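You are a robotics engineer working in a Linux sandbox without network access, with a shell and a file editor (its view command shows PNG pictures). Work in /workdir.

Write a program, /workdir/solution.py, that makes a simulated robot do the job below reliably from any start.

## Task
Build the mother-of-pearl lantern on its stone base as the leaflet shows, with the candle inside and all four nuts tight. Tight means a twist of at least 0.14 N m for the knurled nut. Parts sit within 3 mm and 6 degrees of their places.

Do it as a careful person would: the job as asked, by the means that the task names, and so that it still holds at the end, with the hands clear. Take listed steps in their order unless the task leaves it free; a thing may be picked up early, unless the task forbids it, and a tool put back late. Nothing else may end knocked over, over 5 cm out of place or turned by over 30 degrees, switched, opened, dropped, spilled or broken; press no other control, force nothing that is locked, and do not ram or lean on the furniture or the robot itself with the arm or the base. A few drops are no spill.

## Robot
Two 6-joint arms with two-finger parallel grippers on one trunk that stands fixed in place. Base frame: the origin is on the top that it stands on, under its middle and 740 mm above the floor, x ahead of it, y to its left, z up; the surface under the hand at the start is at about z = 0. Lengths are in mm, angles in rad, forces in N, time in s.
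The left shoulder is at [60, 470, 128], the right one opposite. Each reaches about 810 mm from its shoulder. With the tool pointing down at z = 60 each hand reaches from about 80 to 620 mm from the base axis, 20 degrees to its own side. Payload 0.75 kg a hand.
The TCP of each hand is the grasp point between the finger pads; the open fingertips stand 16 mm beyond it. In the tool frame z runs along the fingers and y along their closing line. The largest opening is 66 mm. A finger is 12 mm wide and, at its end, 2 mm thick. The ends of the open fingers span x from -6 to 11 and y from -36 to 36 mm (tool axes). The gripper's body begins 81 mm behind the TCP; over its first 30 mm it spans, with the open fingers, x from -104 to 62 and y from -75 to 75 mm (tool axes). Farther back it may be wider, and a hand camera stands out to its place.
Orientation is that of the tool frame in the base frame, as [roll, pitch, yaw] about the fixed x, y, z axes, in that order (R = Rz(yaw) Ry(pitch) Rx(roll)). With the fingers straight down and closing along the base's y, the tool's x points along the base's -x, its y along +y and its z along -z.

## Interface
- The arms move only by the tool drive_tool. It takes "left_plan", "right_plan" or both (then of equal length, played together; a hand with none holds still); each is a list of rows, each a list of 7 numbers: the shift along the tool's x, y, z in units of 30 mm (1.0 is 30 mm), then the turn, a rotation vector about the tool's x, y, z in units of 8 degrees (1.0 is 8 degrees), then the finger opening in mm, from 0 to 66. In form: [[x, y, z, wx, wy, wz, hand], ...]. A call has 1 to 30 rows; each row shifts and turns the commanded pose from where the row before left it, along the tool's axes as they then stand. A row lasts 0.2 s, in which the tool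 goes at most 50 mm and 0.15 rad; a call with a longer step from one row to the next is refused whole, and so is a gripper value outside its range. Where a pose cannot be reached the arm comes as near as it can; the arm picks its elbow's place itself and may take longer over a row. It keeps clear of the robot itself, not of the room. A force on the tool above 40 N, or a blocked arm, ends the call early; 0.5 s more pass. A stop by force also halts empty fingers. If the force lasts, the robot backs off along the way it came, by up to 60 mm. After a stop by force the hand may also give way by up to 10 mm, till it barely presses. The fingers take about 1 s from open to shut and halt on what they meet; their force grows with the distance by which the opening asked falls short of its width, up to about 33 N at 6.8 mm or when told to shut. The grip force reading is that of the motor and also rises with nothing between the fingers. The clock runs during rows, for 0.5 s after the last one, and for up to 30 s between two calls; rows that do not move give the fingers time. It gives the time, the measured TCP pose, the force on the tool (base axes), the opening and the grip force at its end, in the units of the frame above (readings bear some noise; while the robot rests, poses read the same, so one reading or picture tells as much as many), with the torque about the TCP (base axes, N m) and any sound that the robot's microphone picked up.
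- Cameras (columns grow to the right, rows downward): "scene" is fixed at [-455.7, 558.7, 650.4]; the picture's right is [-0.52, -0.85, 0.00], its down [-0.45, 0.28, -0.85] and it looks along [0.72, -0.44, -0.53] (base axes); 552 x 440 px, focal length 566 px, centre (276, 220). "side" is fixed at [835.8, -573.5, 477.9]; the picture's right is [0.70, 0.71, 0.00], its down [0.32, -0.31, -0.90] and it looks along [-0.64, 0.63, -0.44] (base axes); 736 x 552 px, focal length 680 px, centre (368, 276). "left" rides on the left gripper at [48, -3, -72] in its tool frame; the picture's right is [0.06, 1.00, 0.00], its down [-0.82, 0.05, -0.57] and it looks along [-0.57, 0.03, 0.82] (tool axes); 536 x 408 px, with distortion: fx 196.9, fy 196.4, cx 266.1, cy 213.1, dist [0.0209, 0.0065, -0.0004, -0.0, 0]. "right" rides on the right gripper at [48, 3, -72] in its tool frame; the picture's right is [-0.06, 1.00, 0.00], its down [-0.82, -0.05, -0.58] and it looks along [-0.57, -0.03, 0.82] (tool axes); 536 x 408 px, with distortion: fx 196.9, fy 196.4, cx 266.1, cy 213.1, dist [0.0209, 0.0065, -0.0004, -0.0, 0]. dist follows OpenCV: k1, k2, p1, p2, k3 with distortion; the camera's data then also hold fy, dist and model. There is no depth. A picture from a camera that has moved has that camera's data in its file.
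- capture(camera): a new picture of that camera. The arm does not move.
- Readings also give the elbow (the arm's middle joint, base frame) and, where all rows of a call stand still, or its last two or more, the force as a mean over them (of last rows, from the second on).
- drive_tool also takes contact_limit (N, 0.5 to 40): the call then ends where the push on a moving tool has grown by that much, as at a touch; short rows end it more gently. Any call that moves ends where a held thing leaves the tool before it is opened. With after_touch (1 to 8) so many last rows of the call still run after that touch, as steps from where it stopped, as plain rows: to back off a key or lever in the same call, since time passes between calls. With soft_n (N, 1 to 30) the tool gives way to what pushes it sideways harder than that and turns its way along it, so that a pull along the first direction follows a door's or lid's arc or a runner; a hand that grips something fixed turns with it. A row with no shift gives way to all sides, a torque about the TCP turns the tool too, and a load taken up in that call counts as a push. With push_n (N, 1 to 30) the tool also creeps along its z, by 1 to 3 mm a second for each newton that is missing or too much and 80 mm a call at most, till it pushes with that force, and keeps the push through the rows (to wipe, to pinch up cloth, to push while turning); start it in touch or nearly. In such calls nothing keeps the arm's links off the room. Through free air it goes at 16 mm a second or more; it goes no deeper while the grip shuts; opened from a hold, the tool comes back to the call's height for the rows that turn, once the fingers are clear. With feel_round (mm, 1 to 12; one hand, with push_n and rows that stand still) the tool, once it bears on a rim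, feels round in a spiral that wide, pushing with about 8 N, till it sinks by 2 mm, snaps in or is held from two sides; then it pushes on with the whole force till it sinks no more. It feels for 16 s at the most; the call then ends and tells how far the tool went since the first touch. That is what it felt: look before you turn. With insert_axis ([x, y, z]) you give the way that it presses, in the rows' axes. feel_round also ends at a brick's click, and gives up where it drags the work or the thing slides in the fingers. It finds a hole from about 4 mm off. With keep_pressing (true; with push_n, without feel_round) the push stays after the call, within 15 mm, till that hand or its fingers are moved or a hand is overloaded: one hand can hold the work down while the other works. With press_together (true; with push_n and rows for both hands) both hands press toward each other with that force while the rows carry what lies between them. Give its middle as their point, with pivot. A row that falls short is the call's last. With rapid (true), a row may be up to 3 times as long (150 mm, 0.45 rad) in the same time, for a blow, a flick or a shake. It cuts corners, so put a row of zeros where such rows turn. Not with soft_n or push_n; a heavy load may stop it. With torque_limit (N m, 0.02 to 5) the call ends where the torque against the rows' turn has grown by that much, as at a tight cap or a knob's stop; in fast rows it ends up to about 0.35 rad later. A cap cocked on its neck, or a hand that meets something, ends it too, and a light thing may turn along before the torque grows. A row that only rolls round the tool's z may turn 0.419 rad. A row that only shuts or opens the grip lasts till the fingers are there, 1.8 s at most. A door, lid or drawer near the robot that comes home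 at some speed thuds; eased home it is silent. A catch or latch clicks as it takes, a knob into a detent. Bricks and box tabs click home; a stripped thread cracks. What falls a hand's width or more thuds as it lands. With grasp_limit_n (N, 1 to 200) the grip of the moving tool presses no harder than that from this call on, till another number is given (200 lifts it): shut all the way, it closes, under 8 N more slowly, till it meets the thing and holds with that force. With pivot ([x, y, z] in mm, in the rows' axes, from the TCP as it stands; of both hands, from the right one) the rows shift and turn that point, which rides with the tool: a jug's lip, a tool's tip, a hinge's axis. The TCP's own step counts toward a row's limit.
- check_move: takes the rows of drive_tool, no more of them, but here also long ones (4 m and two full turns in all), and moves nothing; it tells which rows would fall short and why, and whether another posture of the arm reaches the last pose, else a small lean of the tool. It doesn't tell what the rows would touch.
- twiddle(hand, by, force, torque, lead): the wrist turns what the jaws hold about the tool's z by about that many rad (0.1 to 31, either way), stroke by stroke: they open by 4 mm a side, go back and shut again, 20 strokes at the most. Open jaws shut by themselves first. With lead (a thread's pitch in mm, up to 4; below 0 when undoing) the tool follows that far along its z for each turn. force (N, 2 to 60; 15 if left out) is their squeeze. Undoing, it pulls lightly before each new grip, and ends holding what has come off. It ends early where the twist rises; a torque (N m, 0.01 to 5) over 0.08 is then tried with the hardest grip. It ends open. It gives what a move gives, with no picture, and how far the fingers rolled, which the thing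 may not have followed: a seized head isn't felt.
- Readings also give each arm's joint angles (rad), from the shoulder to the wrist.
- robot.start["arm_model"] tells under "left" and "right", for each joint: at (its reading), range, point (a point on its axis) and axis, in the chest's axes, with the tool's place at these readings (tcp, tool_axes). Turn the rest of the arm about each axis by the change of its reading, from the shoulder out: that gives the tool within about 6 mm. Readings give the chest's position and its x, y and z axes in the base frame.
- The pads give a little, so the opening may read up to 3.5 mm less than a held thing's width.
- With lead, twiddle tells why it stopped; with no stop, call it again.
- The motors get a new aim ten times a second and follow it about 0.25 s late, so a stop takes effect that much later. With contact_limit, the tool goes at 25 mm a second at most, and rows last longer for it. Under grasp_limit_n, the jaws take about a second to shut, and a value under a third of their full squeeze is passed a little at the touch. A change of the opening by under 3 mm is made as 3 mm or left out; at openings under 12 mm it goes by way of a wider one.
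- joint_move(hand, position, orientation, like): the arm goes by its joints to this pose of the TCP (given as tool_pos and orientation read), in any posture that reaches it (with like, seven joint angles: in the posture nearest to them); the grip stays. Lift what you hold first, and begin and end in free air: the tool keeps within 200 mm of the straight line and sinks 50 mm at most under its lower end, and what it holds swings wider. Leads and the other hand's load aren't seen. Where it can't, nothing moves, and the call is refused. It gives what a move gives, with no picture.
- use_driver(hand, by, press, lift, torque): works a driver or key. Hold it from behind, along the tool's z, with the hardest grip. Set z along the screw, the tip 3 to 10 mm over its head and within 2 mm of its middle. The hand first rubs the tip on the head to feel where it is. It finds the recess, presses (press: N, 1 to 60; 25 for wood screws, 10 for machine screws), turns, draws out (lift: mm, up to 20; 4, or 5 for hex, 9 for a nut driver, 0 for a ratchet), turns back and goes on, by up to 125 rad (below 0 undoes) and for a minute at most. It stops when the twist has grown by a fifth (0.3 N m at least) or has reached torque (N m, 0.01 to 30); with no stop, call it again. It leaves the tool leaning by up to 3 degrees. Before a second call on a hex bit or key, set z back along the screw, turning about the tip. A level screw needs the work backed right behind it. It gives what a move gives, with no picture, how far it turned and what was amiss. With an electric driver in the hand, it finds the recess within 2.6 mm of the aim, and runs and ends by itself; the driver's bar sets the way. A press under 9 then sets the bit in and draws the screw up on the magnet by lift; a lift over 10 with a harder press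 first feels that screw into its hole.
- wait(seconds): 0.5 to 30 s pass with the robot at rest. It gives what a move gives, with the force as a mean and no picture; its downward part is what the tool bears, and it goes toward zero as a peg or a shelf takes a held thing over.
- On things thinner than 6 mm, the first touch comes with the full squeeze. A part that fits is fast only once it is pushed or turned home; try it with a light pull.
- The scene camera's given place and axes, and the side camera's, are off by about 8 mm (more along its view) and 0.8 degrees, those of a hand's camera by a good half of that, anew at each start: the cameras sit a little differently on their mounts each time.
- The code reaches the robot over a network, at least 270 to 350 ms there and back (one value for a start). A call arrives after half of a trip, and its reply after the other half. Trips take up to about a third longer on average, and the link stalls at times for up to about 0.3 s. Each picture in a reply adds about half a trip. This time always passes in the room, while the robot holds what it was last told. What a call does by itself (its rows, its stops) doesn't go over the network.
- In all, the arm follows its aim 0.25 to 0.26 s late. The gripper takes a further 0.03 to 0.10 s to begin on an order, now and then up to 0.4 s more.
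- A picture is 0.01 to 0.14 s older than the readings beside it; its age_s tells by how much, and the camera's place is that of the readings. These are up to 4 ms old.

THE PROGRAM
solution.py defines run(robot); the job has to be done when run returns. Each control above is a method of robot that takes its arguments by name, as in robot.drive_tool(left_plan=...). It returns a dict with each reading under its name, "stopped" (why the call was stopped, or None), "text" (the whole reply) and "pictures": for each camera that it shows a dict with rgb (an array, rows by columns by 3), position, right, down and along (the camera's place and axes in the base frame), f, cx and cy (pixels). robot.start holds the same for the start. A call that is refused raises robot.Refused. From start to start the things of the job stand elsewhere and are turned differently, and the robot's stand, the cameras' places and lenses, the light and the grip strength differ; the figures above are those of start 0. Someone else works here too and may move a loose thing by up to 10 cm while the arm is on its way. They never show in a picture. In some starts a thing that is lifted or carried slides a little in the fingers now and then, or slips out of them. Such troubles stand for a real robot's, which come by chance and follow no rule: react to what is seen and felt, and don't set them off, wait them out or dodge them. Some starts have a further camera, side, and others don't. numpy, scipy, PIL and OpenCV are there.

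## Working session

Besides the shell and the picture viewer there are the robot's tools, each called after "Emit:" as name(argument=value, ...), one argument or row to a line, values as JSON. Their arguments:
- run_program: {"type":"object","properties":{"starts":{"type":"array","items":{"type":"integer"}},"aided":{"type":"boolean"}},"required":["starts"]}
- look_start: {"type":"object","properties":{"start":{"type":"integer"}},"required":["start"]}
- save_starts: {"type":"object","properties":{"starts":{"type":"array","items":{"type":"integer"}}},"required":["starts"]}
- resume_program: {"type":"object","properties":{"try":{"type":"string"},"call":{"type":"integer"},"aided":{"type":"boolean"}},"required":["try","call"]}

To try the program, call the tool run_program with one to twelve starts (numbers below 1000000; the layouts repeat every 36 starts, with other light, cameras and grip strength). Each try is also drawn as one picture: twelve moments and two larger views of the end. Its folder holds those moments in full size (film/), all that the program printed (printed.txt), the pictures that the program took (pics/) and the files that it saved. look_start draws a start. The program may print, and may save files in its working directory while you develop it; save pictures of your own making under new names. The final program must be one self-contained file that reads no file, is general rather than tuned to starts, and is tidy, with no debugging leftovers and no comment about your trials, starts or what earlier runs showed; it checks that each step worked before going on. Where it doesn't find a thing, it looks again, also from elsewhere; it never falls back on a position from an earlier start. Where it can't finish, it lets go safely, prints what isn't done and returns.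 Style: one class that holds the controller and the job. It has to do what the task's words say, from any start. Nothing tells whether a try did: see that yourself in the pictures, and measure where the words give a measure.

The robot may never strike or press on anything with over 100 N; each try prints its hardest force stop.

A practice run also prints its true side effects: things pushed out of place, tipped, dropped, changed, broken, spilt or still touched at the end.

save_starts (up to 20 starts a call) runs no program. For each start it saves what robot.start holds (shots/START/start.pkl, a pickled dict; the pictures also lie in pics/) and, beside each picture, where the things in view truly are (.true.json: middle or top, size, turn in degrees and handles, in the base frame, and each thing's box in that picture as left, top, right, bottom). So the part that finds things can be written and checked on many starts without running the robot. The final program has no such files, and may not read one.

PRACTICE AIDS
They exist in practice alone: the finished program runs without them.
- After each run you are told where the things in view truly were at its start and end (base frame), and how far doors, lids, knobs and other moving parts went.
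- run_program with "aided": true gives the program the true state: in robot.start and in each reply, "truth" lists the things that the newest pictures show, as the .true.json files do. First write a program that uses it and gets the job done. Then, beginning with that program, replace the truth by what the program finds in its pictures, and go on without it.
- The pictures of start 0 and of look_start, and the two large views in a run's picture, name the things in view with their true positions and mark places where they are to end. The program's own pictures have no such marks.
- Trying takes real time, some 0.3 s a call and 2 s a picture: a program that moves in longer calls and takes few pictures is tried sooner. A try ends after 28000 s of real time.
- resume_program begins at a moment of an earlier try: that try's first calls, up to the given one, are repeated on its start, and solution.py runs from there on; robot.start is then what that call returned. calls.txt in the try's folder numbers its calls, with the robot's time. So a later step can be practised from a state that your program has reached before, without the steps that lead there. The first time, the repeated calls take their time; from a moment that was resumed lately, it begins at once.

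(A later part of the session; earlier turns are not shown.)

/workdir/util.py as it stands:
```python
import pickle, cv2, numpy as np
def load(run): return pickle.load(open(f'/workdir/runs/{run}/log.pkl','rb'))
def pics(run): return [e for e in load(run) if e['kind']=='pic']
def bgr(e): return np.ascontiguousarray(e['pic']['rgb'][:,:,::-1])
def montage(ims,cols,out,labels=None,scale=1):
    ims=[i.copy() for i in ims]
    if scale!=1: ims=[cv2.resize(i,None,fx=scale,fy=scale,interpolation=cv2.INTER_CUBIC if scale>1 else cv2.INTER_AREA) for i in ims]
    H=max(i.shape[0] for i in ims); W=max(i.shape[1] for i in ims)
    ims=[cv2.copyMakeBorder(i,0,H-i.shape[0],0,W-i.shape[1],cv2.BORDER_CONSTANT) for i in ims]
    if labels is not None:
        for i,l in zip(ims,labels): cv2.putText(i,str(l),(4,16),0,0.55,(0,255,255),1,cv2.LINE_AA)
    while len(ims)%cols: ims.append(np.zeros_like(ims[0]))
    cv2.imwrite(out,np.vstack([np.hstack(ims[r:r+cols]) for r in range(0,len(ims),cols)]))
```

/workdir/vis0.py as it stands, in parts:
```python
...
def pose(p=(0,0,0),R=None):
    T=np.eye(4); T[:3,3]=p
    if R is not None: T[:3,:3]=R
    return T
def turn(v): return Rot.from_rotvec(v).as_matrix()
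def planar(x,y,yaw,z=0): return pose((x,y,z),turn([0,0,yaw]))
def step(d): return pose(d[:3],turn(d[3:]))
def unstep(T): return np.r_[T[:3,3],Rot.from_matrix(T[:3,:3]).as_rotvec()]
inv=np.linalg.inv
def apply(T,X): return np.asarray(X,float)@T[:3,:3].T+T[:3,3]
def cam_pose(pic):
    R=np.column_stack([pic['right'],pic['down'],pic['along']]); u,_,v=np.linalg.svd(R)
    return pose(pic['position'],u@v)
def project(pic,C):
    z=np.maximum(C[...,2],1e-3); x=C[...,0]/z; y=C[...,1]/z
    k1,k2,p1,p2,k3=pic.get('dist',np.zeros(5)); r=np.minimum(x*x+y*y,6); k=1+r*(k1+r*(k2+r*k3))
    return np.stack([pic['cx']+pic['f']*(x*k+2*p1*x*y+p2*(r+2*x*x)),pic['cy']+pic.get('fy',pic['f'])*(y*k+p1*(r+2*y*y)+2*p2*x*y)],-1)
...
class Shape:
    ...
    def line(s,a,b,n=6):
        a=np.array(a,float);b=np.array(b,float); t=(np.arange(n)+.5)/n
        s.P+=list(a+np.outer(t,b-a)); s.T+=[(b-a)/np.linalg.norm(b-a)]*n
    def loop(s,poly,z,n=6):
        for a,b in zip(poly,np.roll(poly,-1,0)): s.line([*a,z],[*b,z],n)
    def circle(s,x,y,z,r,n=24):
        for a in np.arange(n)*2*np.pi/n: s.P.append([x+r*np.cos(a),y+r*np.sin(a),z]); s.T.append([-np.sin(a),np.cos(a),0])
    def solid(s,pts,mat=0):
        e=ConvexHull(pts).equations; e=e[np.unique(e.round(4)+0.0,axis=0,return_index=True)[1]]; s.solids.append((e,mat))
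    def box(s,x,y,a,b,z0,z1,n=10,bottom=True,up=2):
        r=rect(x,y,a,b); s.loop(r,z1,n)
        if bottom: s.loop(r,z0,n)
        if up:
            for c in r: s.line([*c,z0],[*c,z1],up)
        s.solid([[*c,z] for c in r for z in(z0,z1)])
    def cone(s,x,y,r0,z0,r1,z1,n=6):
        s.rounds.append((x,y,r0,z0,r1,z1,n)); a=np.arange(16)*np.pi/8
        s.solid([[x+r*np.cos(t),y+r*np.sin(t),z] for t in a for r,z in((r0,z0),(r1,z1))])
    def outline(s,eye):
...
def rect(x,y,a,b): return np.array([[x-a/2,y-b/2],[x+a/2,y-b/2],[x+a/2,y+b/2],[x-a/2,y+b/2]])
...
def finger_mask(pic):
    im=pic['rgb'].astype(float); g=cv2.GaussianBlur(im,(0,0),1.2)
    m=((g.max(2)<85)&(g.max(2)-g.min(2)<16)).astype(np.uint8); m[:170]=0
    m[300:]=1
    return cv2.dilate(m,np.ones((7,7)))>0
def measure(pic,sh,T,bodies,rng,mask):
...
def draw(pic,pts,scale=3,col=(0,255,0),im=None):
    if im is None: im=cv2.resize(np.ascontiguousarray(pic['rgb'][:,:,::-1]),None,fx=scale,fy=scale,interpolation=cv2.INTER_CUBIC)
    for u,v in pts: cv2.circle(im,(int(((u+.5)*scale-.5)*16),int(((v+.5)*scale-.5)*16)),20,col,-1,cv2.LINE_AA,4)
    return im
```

```bash
cd /workdir; cat > geo0.py <<'EOF'
from vis0 import *
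G=dict(stone=148,stone_h=20,wood=128,wood_h=32,rod=44,rod_r=3,tip=150,sock=24,rec=24,sock_d=5,rec_d=5,
 pr_l=216,pr_w=50,pr_h=12,gw=7,gd=4,bore=4.2, nr_l=184,nr_w=92,nr_h=18, sr_l=184,sr_w=92,sr_h=18, fh=25,fr=44,fb=4.2,
 cup_in=19, nut_r=11,nut_h=19,nut_n=8,nut_nr=7.5,cowl_z=10)
def base(g):
    s=Shape(); s.box(0,0,g['stone'],g['stone'],0,g['stone_h'],n=12,bottom=True,up=0); s.box(0,0,g['wood'],g['wood'],g['stone_h'],g['wood_h'],n=20)
    s.circle(0,0,g['wood_h'],g['rec'],32)
    for a in(-1,1):
        for b in(-1,1):
            x,y=a*g['rod'],b*g['rod']; s.loop(rect(x,y,g['sock'],g['sock']),g['wood_h'],4); s.cone(x,y,g['rod_r'],g['wood_h'],g['rod_r'],g['tip']-2,14); s.circle(x,y,g['tip'],2,8)
    return s
def post(g):
    s=Shape(); w,d=g['gw']/2,11-g['gd']; q=np.array([[11,-11],[11,-w],[d,-w],[d,w],[11,w]])
    poly=np.vstack([q@turn([0,0,k*np.pi/2])[:2,:2].T for k in range(4)]); s.loop(poly,104,2); s.circle(0,0,104,g['bore'],12)
    for c in poly[::5]: s.line([*c,0],[*c,104],10)
    s.loop(rect(0,0,22,22),0,2)
    s.solid([[*c,z] for c in rect(0,0,22,22) for z in(0,104)]); return s
def slab(a,b,h,n=14):
    s=Shape(); s.box(0,0,a,b,0,h,n=0 or 1,bottom=False); s.P=[];s.T=[]
    r=rect(0,0,a,b)
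    for z in(0,h):
        for p,q in zip(r,np.roll(r,-1,0)): s.line([*p,z],[*q,z],max(1,int(np.linalg.norm(p-q)/6)))
    for c in r: s.line([*c,0],[*c,h],max(2,int(h/6)))
    return s
def frame(g):
    s=slab(120,120,10); s.circle(0,0,10,g['fh'],32)
    for a in(-1,1):
        for b in(-1,1): s.circle(a*g['fr'],b*g['fr'],10,g['fb'],8)
    return s
def cup(g):
    s=Shape(); s.cone(0,0,23,0,23,20,2); s.circle(0,0,20,23); s.circle(0,0,0,23); s.circle(0,0,20,g['cup_in']); return s
def candle(g):
    s=Shape(); s.cone(0,0,18,0,18,40,5); s.circle(0,0,40,18); s.circle(0,0,0,18); return s
def cowl(g):
    s=Shape(); s.circle(0,0,g['cowl_z'],36,32); s.cone(0,0,36,g['cowl_z'],10,30,2); s.cone(0,0,7,30,7,51,2); return s
def nut(g):
    s=Shape(); s.cone(0,0,g['nut_nr'],0,g['nut_nr'],g['nut_n'],2); s.cone(0,0,g['nut_r'],g['nut_n'],g['nut_r'],g['nut_h'],2)
    s.circle(0,0,0,g['nut_nr'],12);s.circle(0,0,g['nut_n'],g['nut_r'],16);s.circle(0,0,g['nut_h'],g['nut_r'],16); return s
rad=np.radians
O=dict(base=[326,-3,0],postrack=[291,278,rad(-91.4)],panelrack=[380,235,rad(90)],panerack=[374.5,-197,rad(86.3)],frame=[232,-315,rad(-79)],cup=[158,177,0],candle=[370,475,0],cowl=[118,323,0])
def world(g,o):
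    B=[(base(g),planar(*o['base']))]
    T=planar(*o['postrack']); B.append((slab(g['pr_l'],g['pr_w'],g['pr_h']),T)); p=post(g)
    B+=[(p,T@pose((54*(k-1.5),0,12))) for k in range(4)]
    T=planar(*o['panelrack']); B.append((slab(g['nr_l'],g['nr_w'],g['nr_h']),T)); p=slab(4,72,40)
    B+=[(p,T@pose((46*(k-1.5),0,5))) for k in range(4)]
    T=planar(*o['panerack']); B.append((slab(g['sr_l'],g['sr_w'],g['sr_h']),T)); p=slab(4,72,58)
    B+=[(p,T@pose((46*(k-1.5),0,5))) for k in range(4)]
    B+=[(frame(g),planar(*o['frame'],14)),(cup(g),planar(*o['cup'])),(candle(g),planar(*o['candle'])),(cowl(g),planar(*o['cowl']))]
    return B
def visible(pic,Tc,B):
    mask=finger_mask(pic) if 'dist' in pic else np.zeros(pic['rgb'].shape[:2],bool)
    bodies=[(s,inv(Tc)@T) for s,T in B]
    return [measure(pic,s,T,bodies,3,mask) for s,T in bodies]
EOF
python3 - <<'EOF'
from geo0 import *
from util import *
P=pics('004_start0'); B=world(G,O)
ims=[]
for i in (0,9,13,19,39,52):
    pic=P[i]['pic']; M=visible(pic,cam_pose(pic),B)
    ims.append(draw(pic,np.vstack([m[4] for m in M]),1.6)[:420])
montage(ims,2,'tmp/a.jpg')
EOF
```

```text
(no output)
```

View /workdir/tmp/a.jpg

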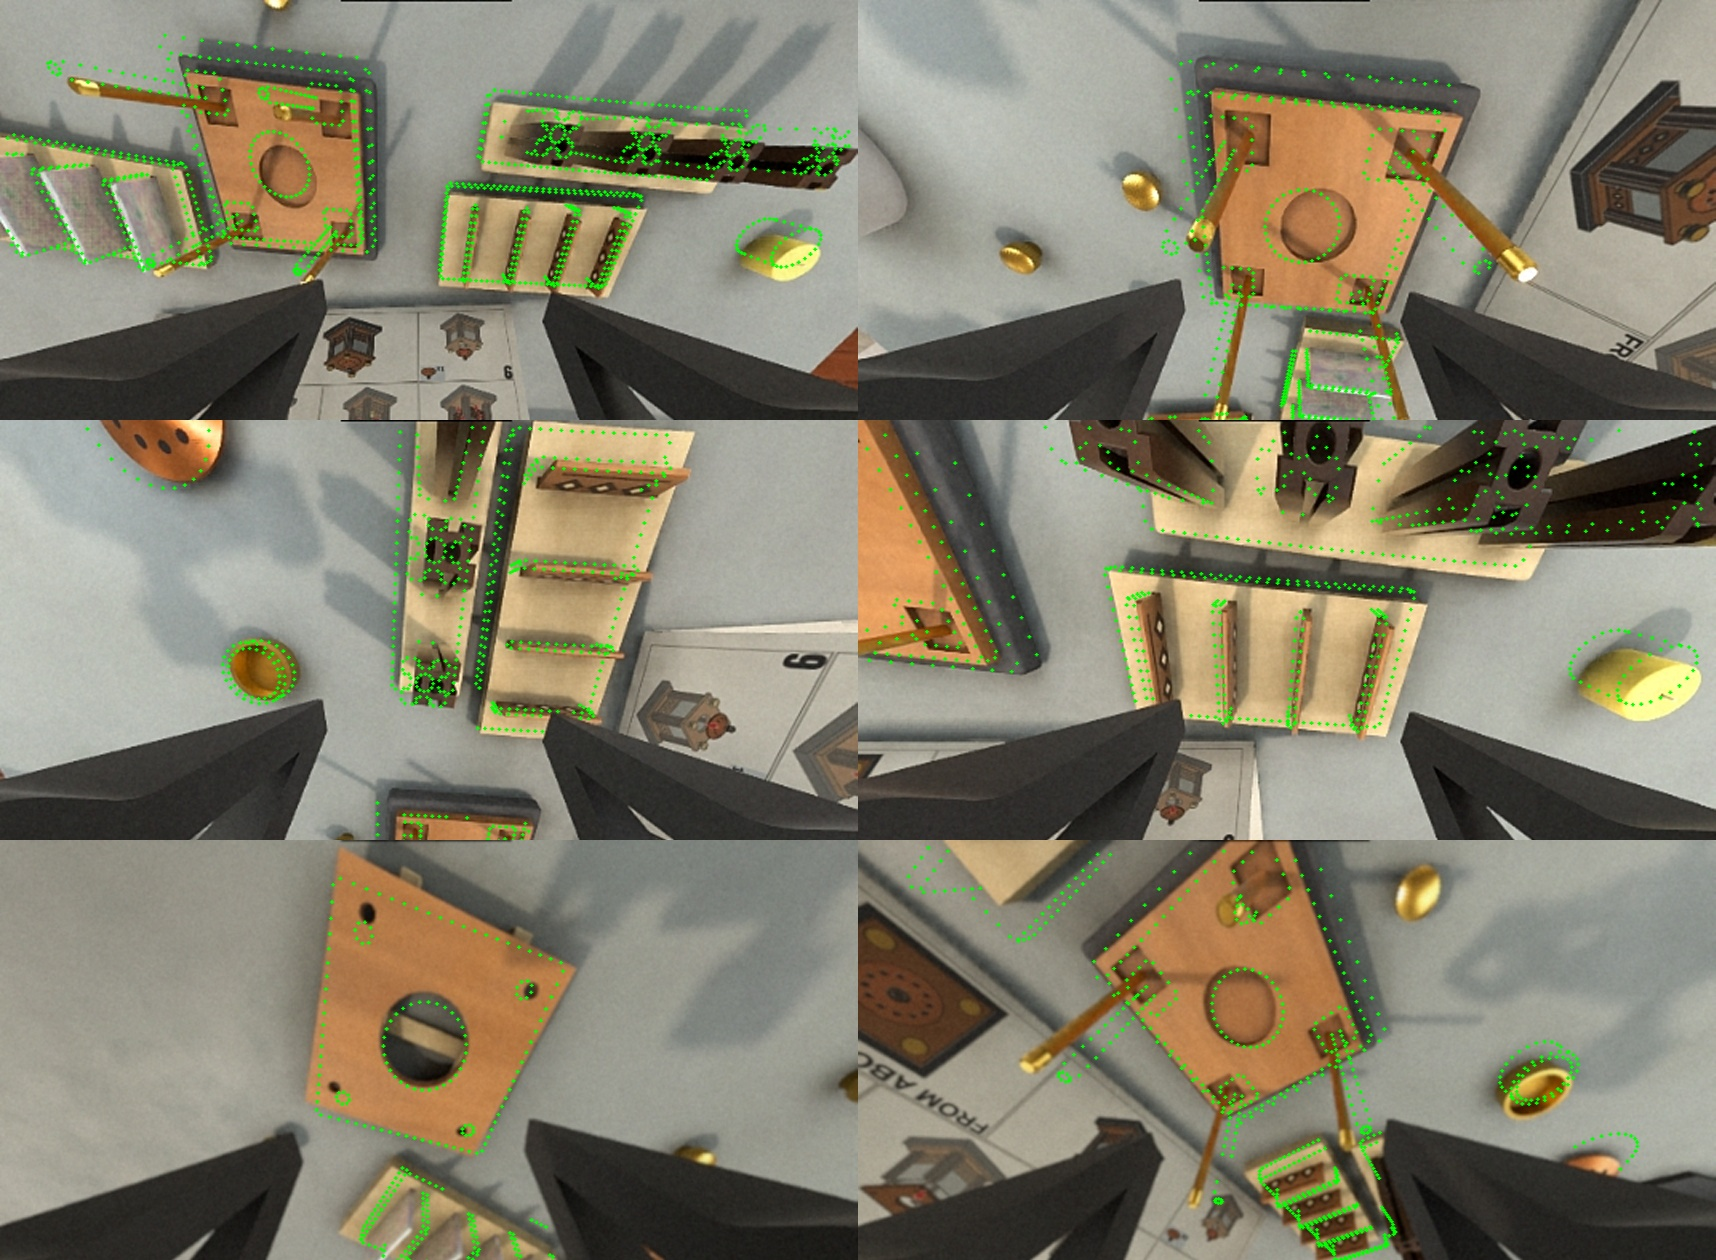

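```bash
cd /workdir; cat > boot.py <<'EOF'
from geo0 import *
from util import *
import sys
rng=np.random.default_rng(0)
def edge_maps(pic,sig):
    im=cv2.GaussianBlur(pic['rgb'].astype(np.float32),(0,0),0.8)
    im=np.dstack([im.mean(2)*0.7,(im[...,0]-im[...,2])*1.0,(im[...,0]-im[...,1])*1.0])
    gx=cv2.Sobel(im,cv2.CV_32F,1,0)/8; gy=cv2.Sobel(im,cv2.CV_32F,0,1)/8
    out=[]
    for a in np.arange(8)*np.pi/8:
        g=np.linalg.norm(gx*np.cos(a)+gy*np.sin(a),axis=2); h=np.linalg.norm(-gx*np.sin(a)+gy*np.cos(a),axis=2)
        e=np.clip(g-1.0*h-1.5,0,8).astype(np.float32); out.append(cv2.GaussianBlur(e,(0,0),sig))
    return np.array(out)
def coarse(pic,Tc,B,sp=7,sr=0.035):
    mask=finger_mask(pic) if 'dist' in pic else np.zeros(pic['rgb'].shape[:2],bool)
    bodies=[(s,inv(Tc)@T) for s,T in B]; Cs=[];ns=[]
    for s,T in bodies:
        i,_,n,_,_=measure(pic,s,T,bodies,1,mask); Cs.append(apply(T,s.outline(inv(T)[:3,3])[0][i])); ns.append(n)
    C=np.vstack(Cs);n=np.vstack(ns); k=rng.permutation(len(C))[:350]; C=C[k];n=n[k]
    ob=np.round(np.arctan2(n[:,1],n[:,0])/(np.pi/8)).astype(int)%8
    S0=np.array([sp]*3+[sr]*3); pop=rng.normal(size=(4000,6))*S0; H,W=mask.shape
    for it,sig in enumerate((6,5,4,3,3,2,2,1.5,1,1)):
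        E=edge_maps(pic,sig)
        X=np.einsum('hij,nj->hni',Rot.from_rotvec(pop[:,3:]).as_matrix(),C)+pop[:,None,:3]
        uv=np.round(project(pic,X)).astype(int); sc=E[ob,np.clip(uv[...,1],0,H-1),np.clip(uv[...,0],0,W-1)].mean(1)
        sc=sc-0.01*((pop/S0)**2).sum(1)
        el=pop[np.argsort(-sc)[:60]]
        pop=np.vstack([el,el[rng.integers(0,30,1500)]+rng.multivariate_normal(np.zeros(6),np.cov(el.T)*0.5+np.diag(S0**2)*1e-3,1500)])
    return Tc@inv(step(el[0]))
def bundle(views,g,o,gfree,ofree,rngs,prior=None):
    # views: [pic, Tc]
    for R in rngs:
        B=world(g,o); names=[('g',k) for k in gfree]+[('o',k,j) for k,js in ofree.items() for j in js]; Bd=[];eps=[]
        for nm in names:
            g2=dict(g);o2={k:list(v) for k,v in o.items()}
            if nm[0]=='g': g2[nm[1]]+=0.01; eps.append(.01)
            else: e=1e-4 if nm[2]==2 else .01; o2[nm[1]][nm[2]]+=e; eps.append(e)
            Bd.append(world(g2,o2))
        N=len(names); A=np.zeros((N,N));b=np.zeros(N);blocks=[];rs=[]
        for v in views:
            pic,Tc=v[:2]; Ti=inv(Tc); mask=finger_mask(pic) if 'dist' in pic else np.zeros(pic['rgb'].shape[:2],bool)
            bodies=[(s,Ti@T) for s,T in B]; Js=[];r=[];w=[]
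            for k,(s,T) in enumerate(bodies):
                i,m,n,wi,uv=measure(pic,s,T,bodies,R,mask)
                if not len(i): continue
                C=apply(T,s.outline(inv(T)[:3,3])[0][i]); J=np.zeros((len(i),N+6))
                for j,Bj in enumerate(Bd):
                    s2,T2=Bj[k]; T2=Ti@T2
                    if names[j][0]=='o' and np.allclose(T2,T,atol=1e-9,rtol=0): continue
                    J[:,j]=((project(pic,apply(T2,s2.outline(inv(T2)[:3,3])[0][i]))-uv)*n).sum(1)/eps[j]
                for j in range(6):
                    d=np.zeros(6);d[j]=1e-4; J[:,N+j]=((project(pic,apply(inv(step(d)),C))-uv)*n).sum(1)/1e-4
                Js.append(J); r.append(((m-uv)*n).sum(1)); w.append(wi)
            if not Js: blocks.append(None); continue
            J=np.vstack(Js);r=np.concatenate(r);w=np.concatenate(w); w2=w/(1+(r/(R*0.25))**2); rs.append(r[w>.5])
            Hh=J.T@(J*w2[:,None]); gg=J.T@(w2*r); d0=unstep(inv(cam_pose(pic))@Tc); Pi=np.diag([1/15**2]*3+[1/.06**2]*3)
            D=inv(Hh[N:,N:]+Pi); gc=gg[N:]-Pi@d0; A+=Hh[:N,:N]-Hh[:N,N:]@D@Hh[N:,:N]; b+=gg[:N]-Hh[:N,N:]@D@gc; blocks.append((D,gc,Hh[N:,:N]))
            v[2:]=[np.sqrt(np.diag(D)),np.mean(abs(r[w>.5])<0.8),len(r)]
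        x=np.linalg.solve(A+np.diag([1e3 if nm[0]=='o' and nm[2]==2 else .2 for nm in names]),b) if N else np.zeros(0)
        for nm,d in zip(names,x):
            if nm[0]=='g': g[nm[1]]+=d
            else: o[nm[1]][nm[2]]+=d
        for v,bl in zip(views,blocks):
            if bl: v[1]=v[1]@step(bl[0]@(bl[1]-bl[2]@x))
        print(R,np.median(abs(np.concatenate(rs))).round(3),flush=True)
if __name__=='__main__':
    P=pics('004_start0'); B=world(G,O)
    idx=[0,5,6,7,8,9,10,11,12,13,14,15,16,17,18,19,20,21,22,25,26,29,31,32,33,38,39,40,41,42,43,44,46,47,48,51,52]
    views=[[P[i]['pic'],coarse(P[i]['pic'],cam_pose(P[i]['pic']),B)] for i in idx]
    pickle.dump((idx,views),open('tmp/views.pkl','wb'))
    for i,v in zip(idx,views):
        d=unstep(inv(cam_pose(v[0]))@v[1]); print(i,d[:3].round(1),np.degrees(d[3:]).round(1))
EOF
time python3 boot.py
```

```text
0 [-1.3  0.7  0.5] [ 1.3  0.  -1.1]
5 [0.1 0.9 0.3] [ 1.4 -0.1 -1.2]
6 [-12.2   1.8  -1.5] [ 0.8  1.2 -1.3]
7 [-10.1   4.8  -2.2] [ 1.6  0.7 -1.8]
8 [-5.3  1.6  1.7] [ 1.7  0.6 -1.2]
9 [-11.1   3.3   0.3] [ 0.4  1.1 -2. ]
10 [-9.1  1.8  2.5] [ 0.5  0.7 -1.8]
11 [-7.6 -1.   2.4] [-0.3  0.3 -2.5]
12 [-10.9   2.8   1.6] [ 0.3  1.  -1.9]
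13 [-5.7 -2.5  1.5] [-0.1  0.  -1. ]
14 [-5.2 -2.   1.8] [ 0.   0.1 -1.3]
15 [-4.7 -3.1  2.3] [-0.4 -0.1 -1.6]
16 [-4.8 -0.5  2.5] [ 0.2  0.3 -1.6]
17 [-3.4  0.4  2.3] [ 1.3 -0.  -1.3]
18 [-3.9 -0.5  2.2] [ 1.4  1.1 -1.1]
19 [-3.7 -0.8  2.4] [ 1.1  0.5 -1.4]
20 [-4.9 -1.   2.4] [-0.3  0.2 -1. ]
21 [-4.  -3.1  2.7] [-1.1  0.4 -1.3]
22 [-3.1  1.4  3.4] [-0.3  0.9 -1. ]
25 [-4.7 -1.6  1.4] [ 0.4 -0.2 -1.4]
26 [-5.6 -1.8  2. ] [ 0.5  0.4 -1.7]
29 [-3.7 -0.3  2.4] [ 0.9 -0.4 -1.7]
31 [-4.8 -1.3  1. ] [ 0.6  0.1 -1.4]
32 [-14.8   0.    1.5] [ 0.9  0.4 -1.9]
33 [ 1.7 -0.2  6.3] [-0.4  1.5 -4.3]
38 [ 2.3 -6.1  3.1] [-1.7  1.3 -4.4]
39 [ 1.4 -3.6  6.1] [-1.2  1.8 -4.7]
40 [ 2.2 -2.7  6.8] [-0.7  1.8 -4.9]
41 [1.  0.5 6.5] [ 0.8  1.3 -5.1]
42 [ 1.5 -1.1  7.4] [-0.5  2.5 -4.2]
43 [-1.4 -4.1  8.6] [-1.   4.1 -3.8]
44 [-0.7  1.1  6.6] [ 1.6  2.5 -5.2]
46 [3.5 1.3 6. ] [ 1.3  1.2 -5.3]
47 [ 3.8 -0.1 10.8] [ 0.2  1.6 -4.5]
48 [ 22.3 -16.4 -15.8] [ 4.4  2.2 -2.5]
51 [  6.1 -11.5   2.7] [-1.8  2.2 -4.3]
52 [ 6.8 -8.   2.5] [-1.5  1.4 -3.8]
real	1m21.733s
user	1m18.161s
sys	0m3.235s
```

```bash
cd /workdir; cat > boot2.py <<'EOF'
from boot import *
idx,views=pickle.load(open('tmp/views.pkl','rb'))
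k=idx.index(48); idx.pop(k); views.pop(k)
g=dict(G);o={k:list(v) for k,v in O.items()}
gfree='stone stone_h wood wood_h rod rod_r tip sock rec pr_l pr_w pr_h gw gd bore nr_l nr_w nr_h sr_l sr_w sr_h fh fr fb cup_in cowl_z'.split()
ofree=dict(base=[0,1,2],panelrack=[2],frame=[2],panerack=[2],postrack=[2])
bundle(views,g,o,gfree,ofree,[6,5,4,3,3,2.5,2,2])
print({k:round(float(v),2) for k,v in g.items()}); print({k:np.round(v,3) for k,v in o.items()})
pickle.dump((idx,views,g,o),open('tmp/ba.pkl','wb'))
for i,v in zip(idx,views):
    d=unstep(inv(cam_pose(v[0]))@v[1]); print(i,d[:3].round(1),np.degrees(d[3:]).round(1),v[2][:3].round(2),round(v[3],2),v[4])
B=world(g,o); ims=[]
for i in (9,10,14,19,41,52):
    pic,Tc=views[idx.index(i)][:2]; M=visible(pic,Tc,B)
    ims.append(draw(pic,np.vstack([m[4] for m in M]),2.4)[:560,200:1100])
montage(ims,2,'tmp/a.jpg')
EOF
time python3 boot2.py
```

```text
6 0.8
5 0.553
4 0.442
3 0.363
3 0.31
2.5 0.272
2 0.24
2 0.223
{'stone': 144.42, 'stone_h': 21.99, 'wood': 124.33, 'wood_h': 35.31, 'rod': 44.22, 'rod_r': 2.82, 'tip': 149.78, 'sock': 23.38, 'rec': 23.85, 'sock_d': 5.0, 'rec_d': 5.0, 'pr_l': 219.01, 'pr_w': 49.55, 'pr_h': 9.66, 'gw': 7.15, 'gd': 4.04, 'bore': 3.58, 'nr_l': 189.73, 'nr_w': 91.97, 'nr_h': 17.59, 'sr_l': 189.58, 'sr_w': 92.19, 'sr_h': 17.85, 'fh': 25.71, 'fr': 44.01, 'fb': 3.55, 'cup_in': 19.12, 'nut_r': 11.0, 'nut_h': 19.0, 'nut_n': 8.0, 'nut_nr': 7.5, 'cowl_z': 9.51}
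{'base': array([ 3.3003e+02, -4.1000e-01, -1.0000e-03]), 'postrack': array([291.   , 278.   ,  -1.595]), 'panelrack': array([380.  , 235.  ,   1.57]), 'panerack': array([ 374.5  , -197.   ,    1.503]), 'frame': array([ 232.   , -315.   ,   -1.371]), 'cup': array([158, 177,   0]), 'candle': array([370, 475,   0]), 'cowl': array([118, 323,   0])}
0 [-1.3  0.3  1. ] [ 1.3  0.1 -1. ] [0.27 0.27 0.15] 0.85 1203
5 [-1.1  0.2  1.1] [ 1.3  0.1 -1.1] [0.27 0.27 0.14] 0.84 1220
6 [-3.2 -0.6 -0.1] [ 0.5 -0.1 -1.5] [0.37 0.5  0.18] 0.85 736
7 [-3.6 -1.6  0.5] [ 0.4 -0.  -1.5] [0.34 0.41 0.15] 0.92 563
8 [-1.8  5.2  1.9] [ 2.6  0.3 -1.1] [0.23 0.44 0.15] 0.75 677
9 [-4.3 -1.1  0.6] [-0.2  0.2 -1.6] [0.2  0.27 0.14] 0.93 733
10 [-4.1 -1.4  0.8] [-0.2  0.3 -1.6] [0.14 0.13 0.09] 0.95 580
11 [-4.6 -1.6  1.5] [-0.3  0.5 -1.7] [0.15 0.18 0.1 ] 0.97 370
12 [-4.4 -1.1  0.4] [-0.2  0.2 -1.5] [0.23 0.31 0.15] 0.89 769
13 [-4.7 -3.3  1.9] [-0.4  0.  -1.4] [0.24 0.26 0.17] 0.86 618
14 [-4.9 -3.3  2.1] [-0.4  0.1 -1.6] [0.17 0.24 0.14] 0.9 474
15 [-5.  -3.4  2.9] [-0.4  0.  -1.5] [0.17 0.25 0.17] 0.85 419
16 [-5.  -2.6  2.5] [-0.5  0.4 -1.6] [0.13 0.17 0.12] 0.88 458
17 [-2.9 -0.8  1.4] [ 1.1 -0.2 -1.4] [0.27 0.3  0.22] 0.88 378
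18 [-3.4 -0.5  1.4] [ 1.4  0.9 -1.6] [0.23 0.43 0.23] 0.85 460
19 [-3.3 -0.5  1.7] [ 1.1  0.3 -1.6] [0.15 0.16 0.1 ] 0.83 629
20 [-4.7 -2.6  1.7] [-0.6  0.5 -1.4] [0.24 0.21 0.12] 0.89 656
21 [-5.4 -1.6  2.2] [-0.4  1.  -1.2] [0.48 0.39 0.2 ] 0.81 291
22 [-4.2 -1.8  2.1] [-0.9  1.4 -1. ] [0.33 0.15 0.14] 0.78 466
25 [-4.2 -1.7  1.2] [ 0.1 -0.1 -1.7] [0.36 0.26 0.14] 0.88 694
26 [-3.8 -1.6  1.3] [ 0.3 -0.  -2.1] [0.79 0.75 0.59] 0.77 179
29 [-3.7 -1.7  1.5] [ 0.5 -0.5 -1.8] [0.72 0.77 0.38] 0.94 191
31 [-3.7 -2.1  0.9] [ 0.2 -0.1 -1.7] [0.32 0.27 0.15] 0.89 736
32 [-5.  -1.4  1.5] [ 0.2  0.1 -1.9] [0.6  0.83 0.88] 0.94 119
33 [ 1.2 -3.1  6. ] [-1.   1.5 -4.4] [0.72 1.14 0.38] 0.9 423
38 [ 1.1 -3.7  6.3] [-1.   1.5 -4.3] [0.64 1.09 0.55] 0.91 407
39 [-0.5 -3.8  6.3] [-1.1  2.3 -4.6] [0.73 0.63 0.19] 0.89 409
40 [ 0.3 -3.6  6.4] [-1.1  2.6 -4.9] [0.69 0.4  0.15] 0.99 212
41 [-0.2 -0.6  6.3] [ 0.4  1.8 -5.2] [0.46 0.53 0.15] 0.99 159
42 [ 0.1 -1.5  7.2] [-0.7  2.8 -4.1] [0.45 0.74 0.4 ] 0.82 347
43 [-0.  -3.9  6.5] [-1.1  3.2 -4.1] [0.37 0.43 0.25] 0.78 215
44 [0.7 0.1 6.8] [ 1.2  2.2 -5.2] [0.49 0.43 0.25] 0.9 224
46 [ 1.9 -1.4  5.8] [ 0.6  1.5 -5.1] [0.62 0.48 0.32] 0.93 350
47 [ 3.  -4.   7.7] [-1.2  2.  -4.6] [0.47 0.85 0.42] 0.84 409
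51 [ 3.6 -5.   4.8] [-1.4  2.5 -4.8] [0.29 0.41 0.21] 0.73 863
52 [ 4.1 -4.   5.7] [-1.2  1.7 -4.3] [0.26 0.28 0.15] 0.8 786
real	0m36.997s
user	0m44.091s
sys	0m1.076s
```

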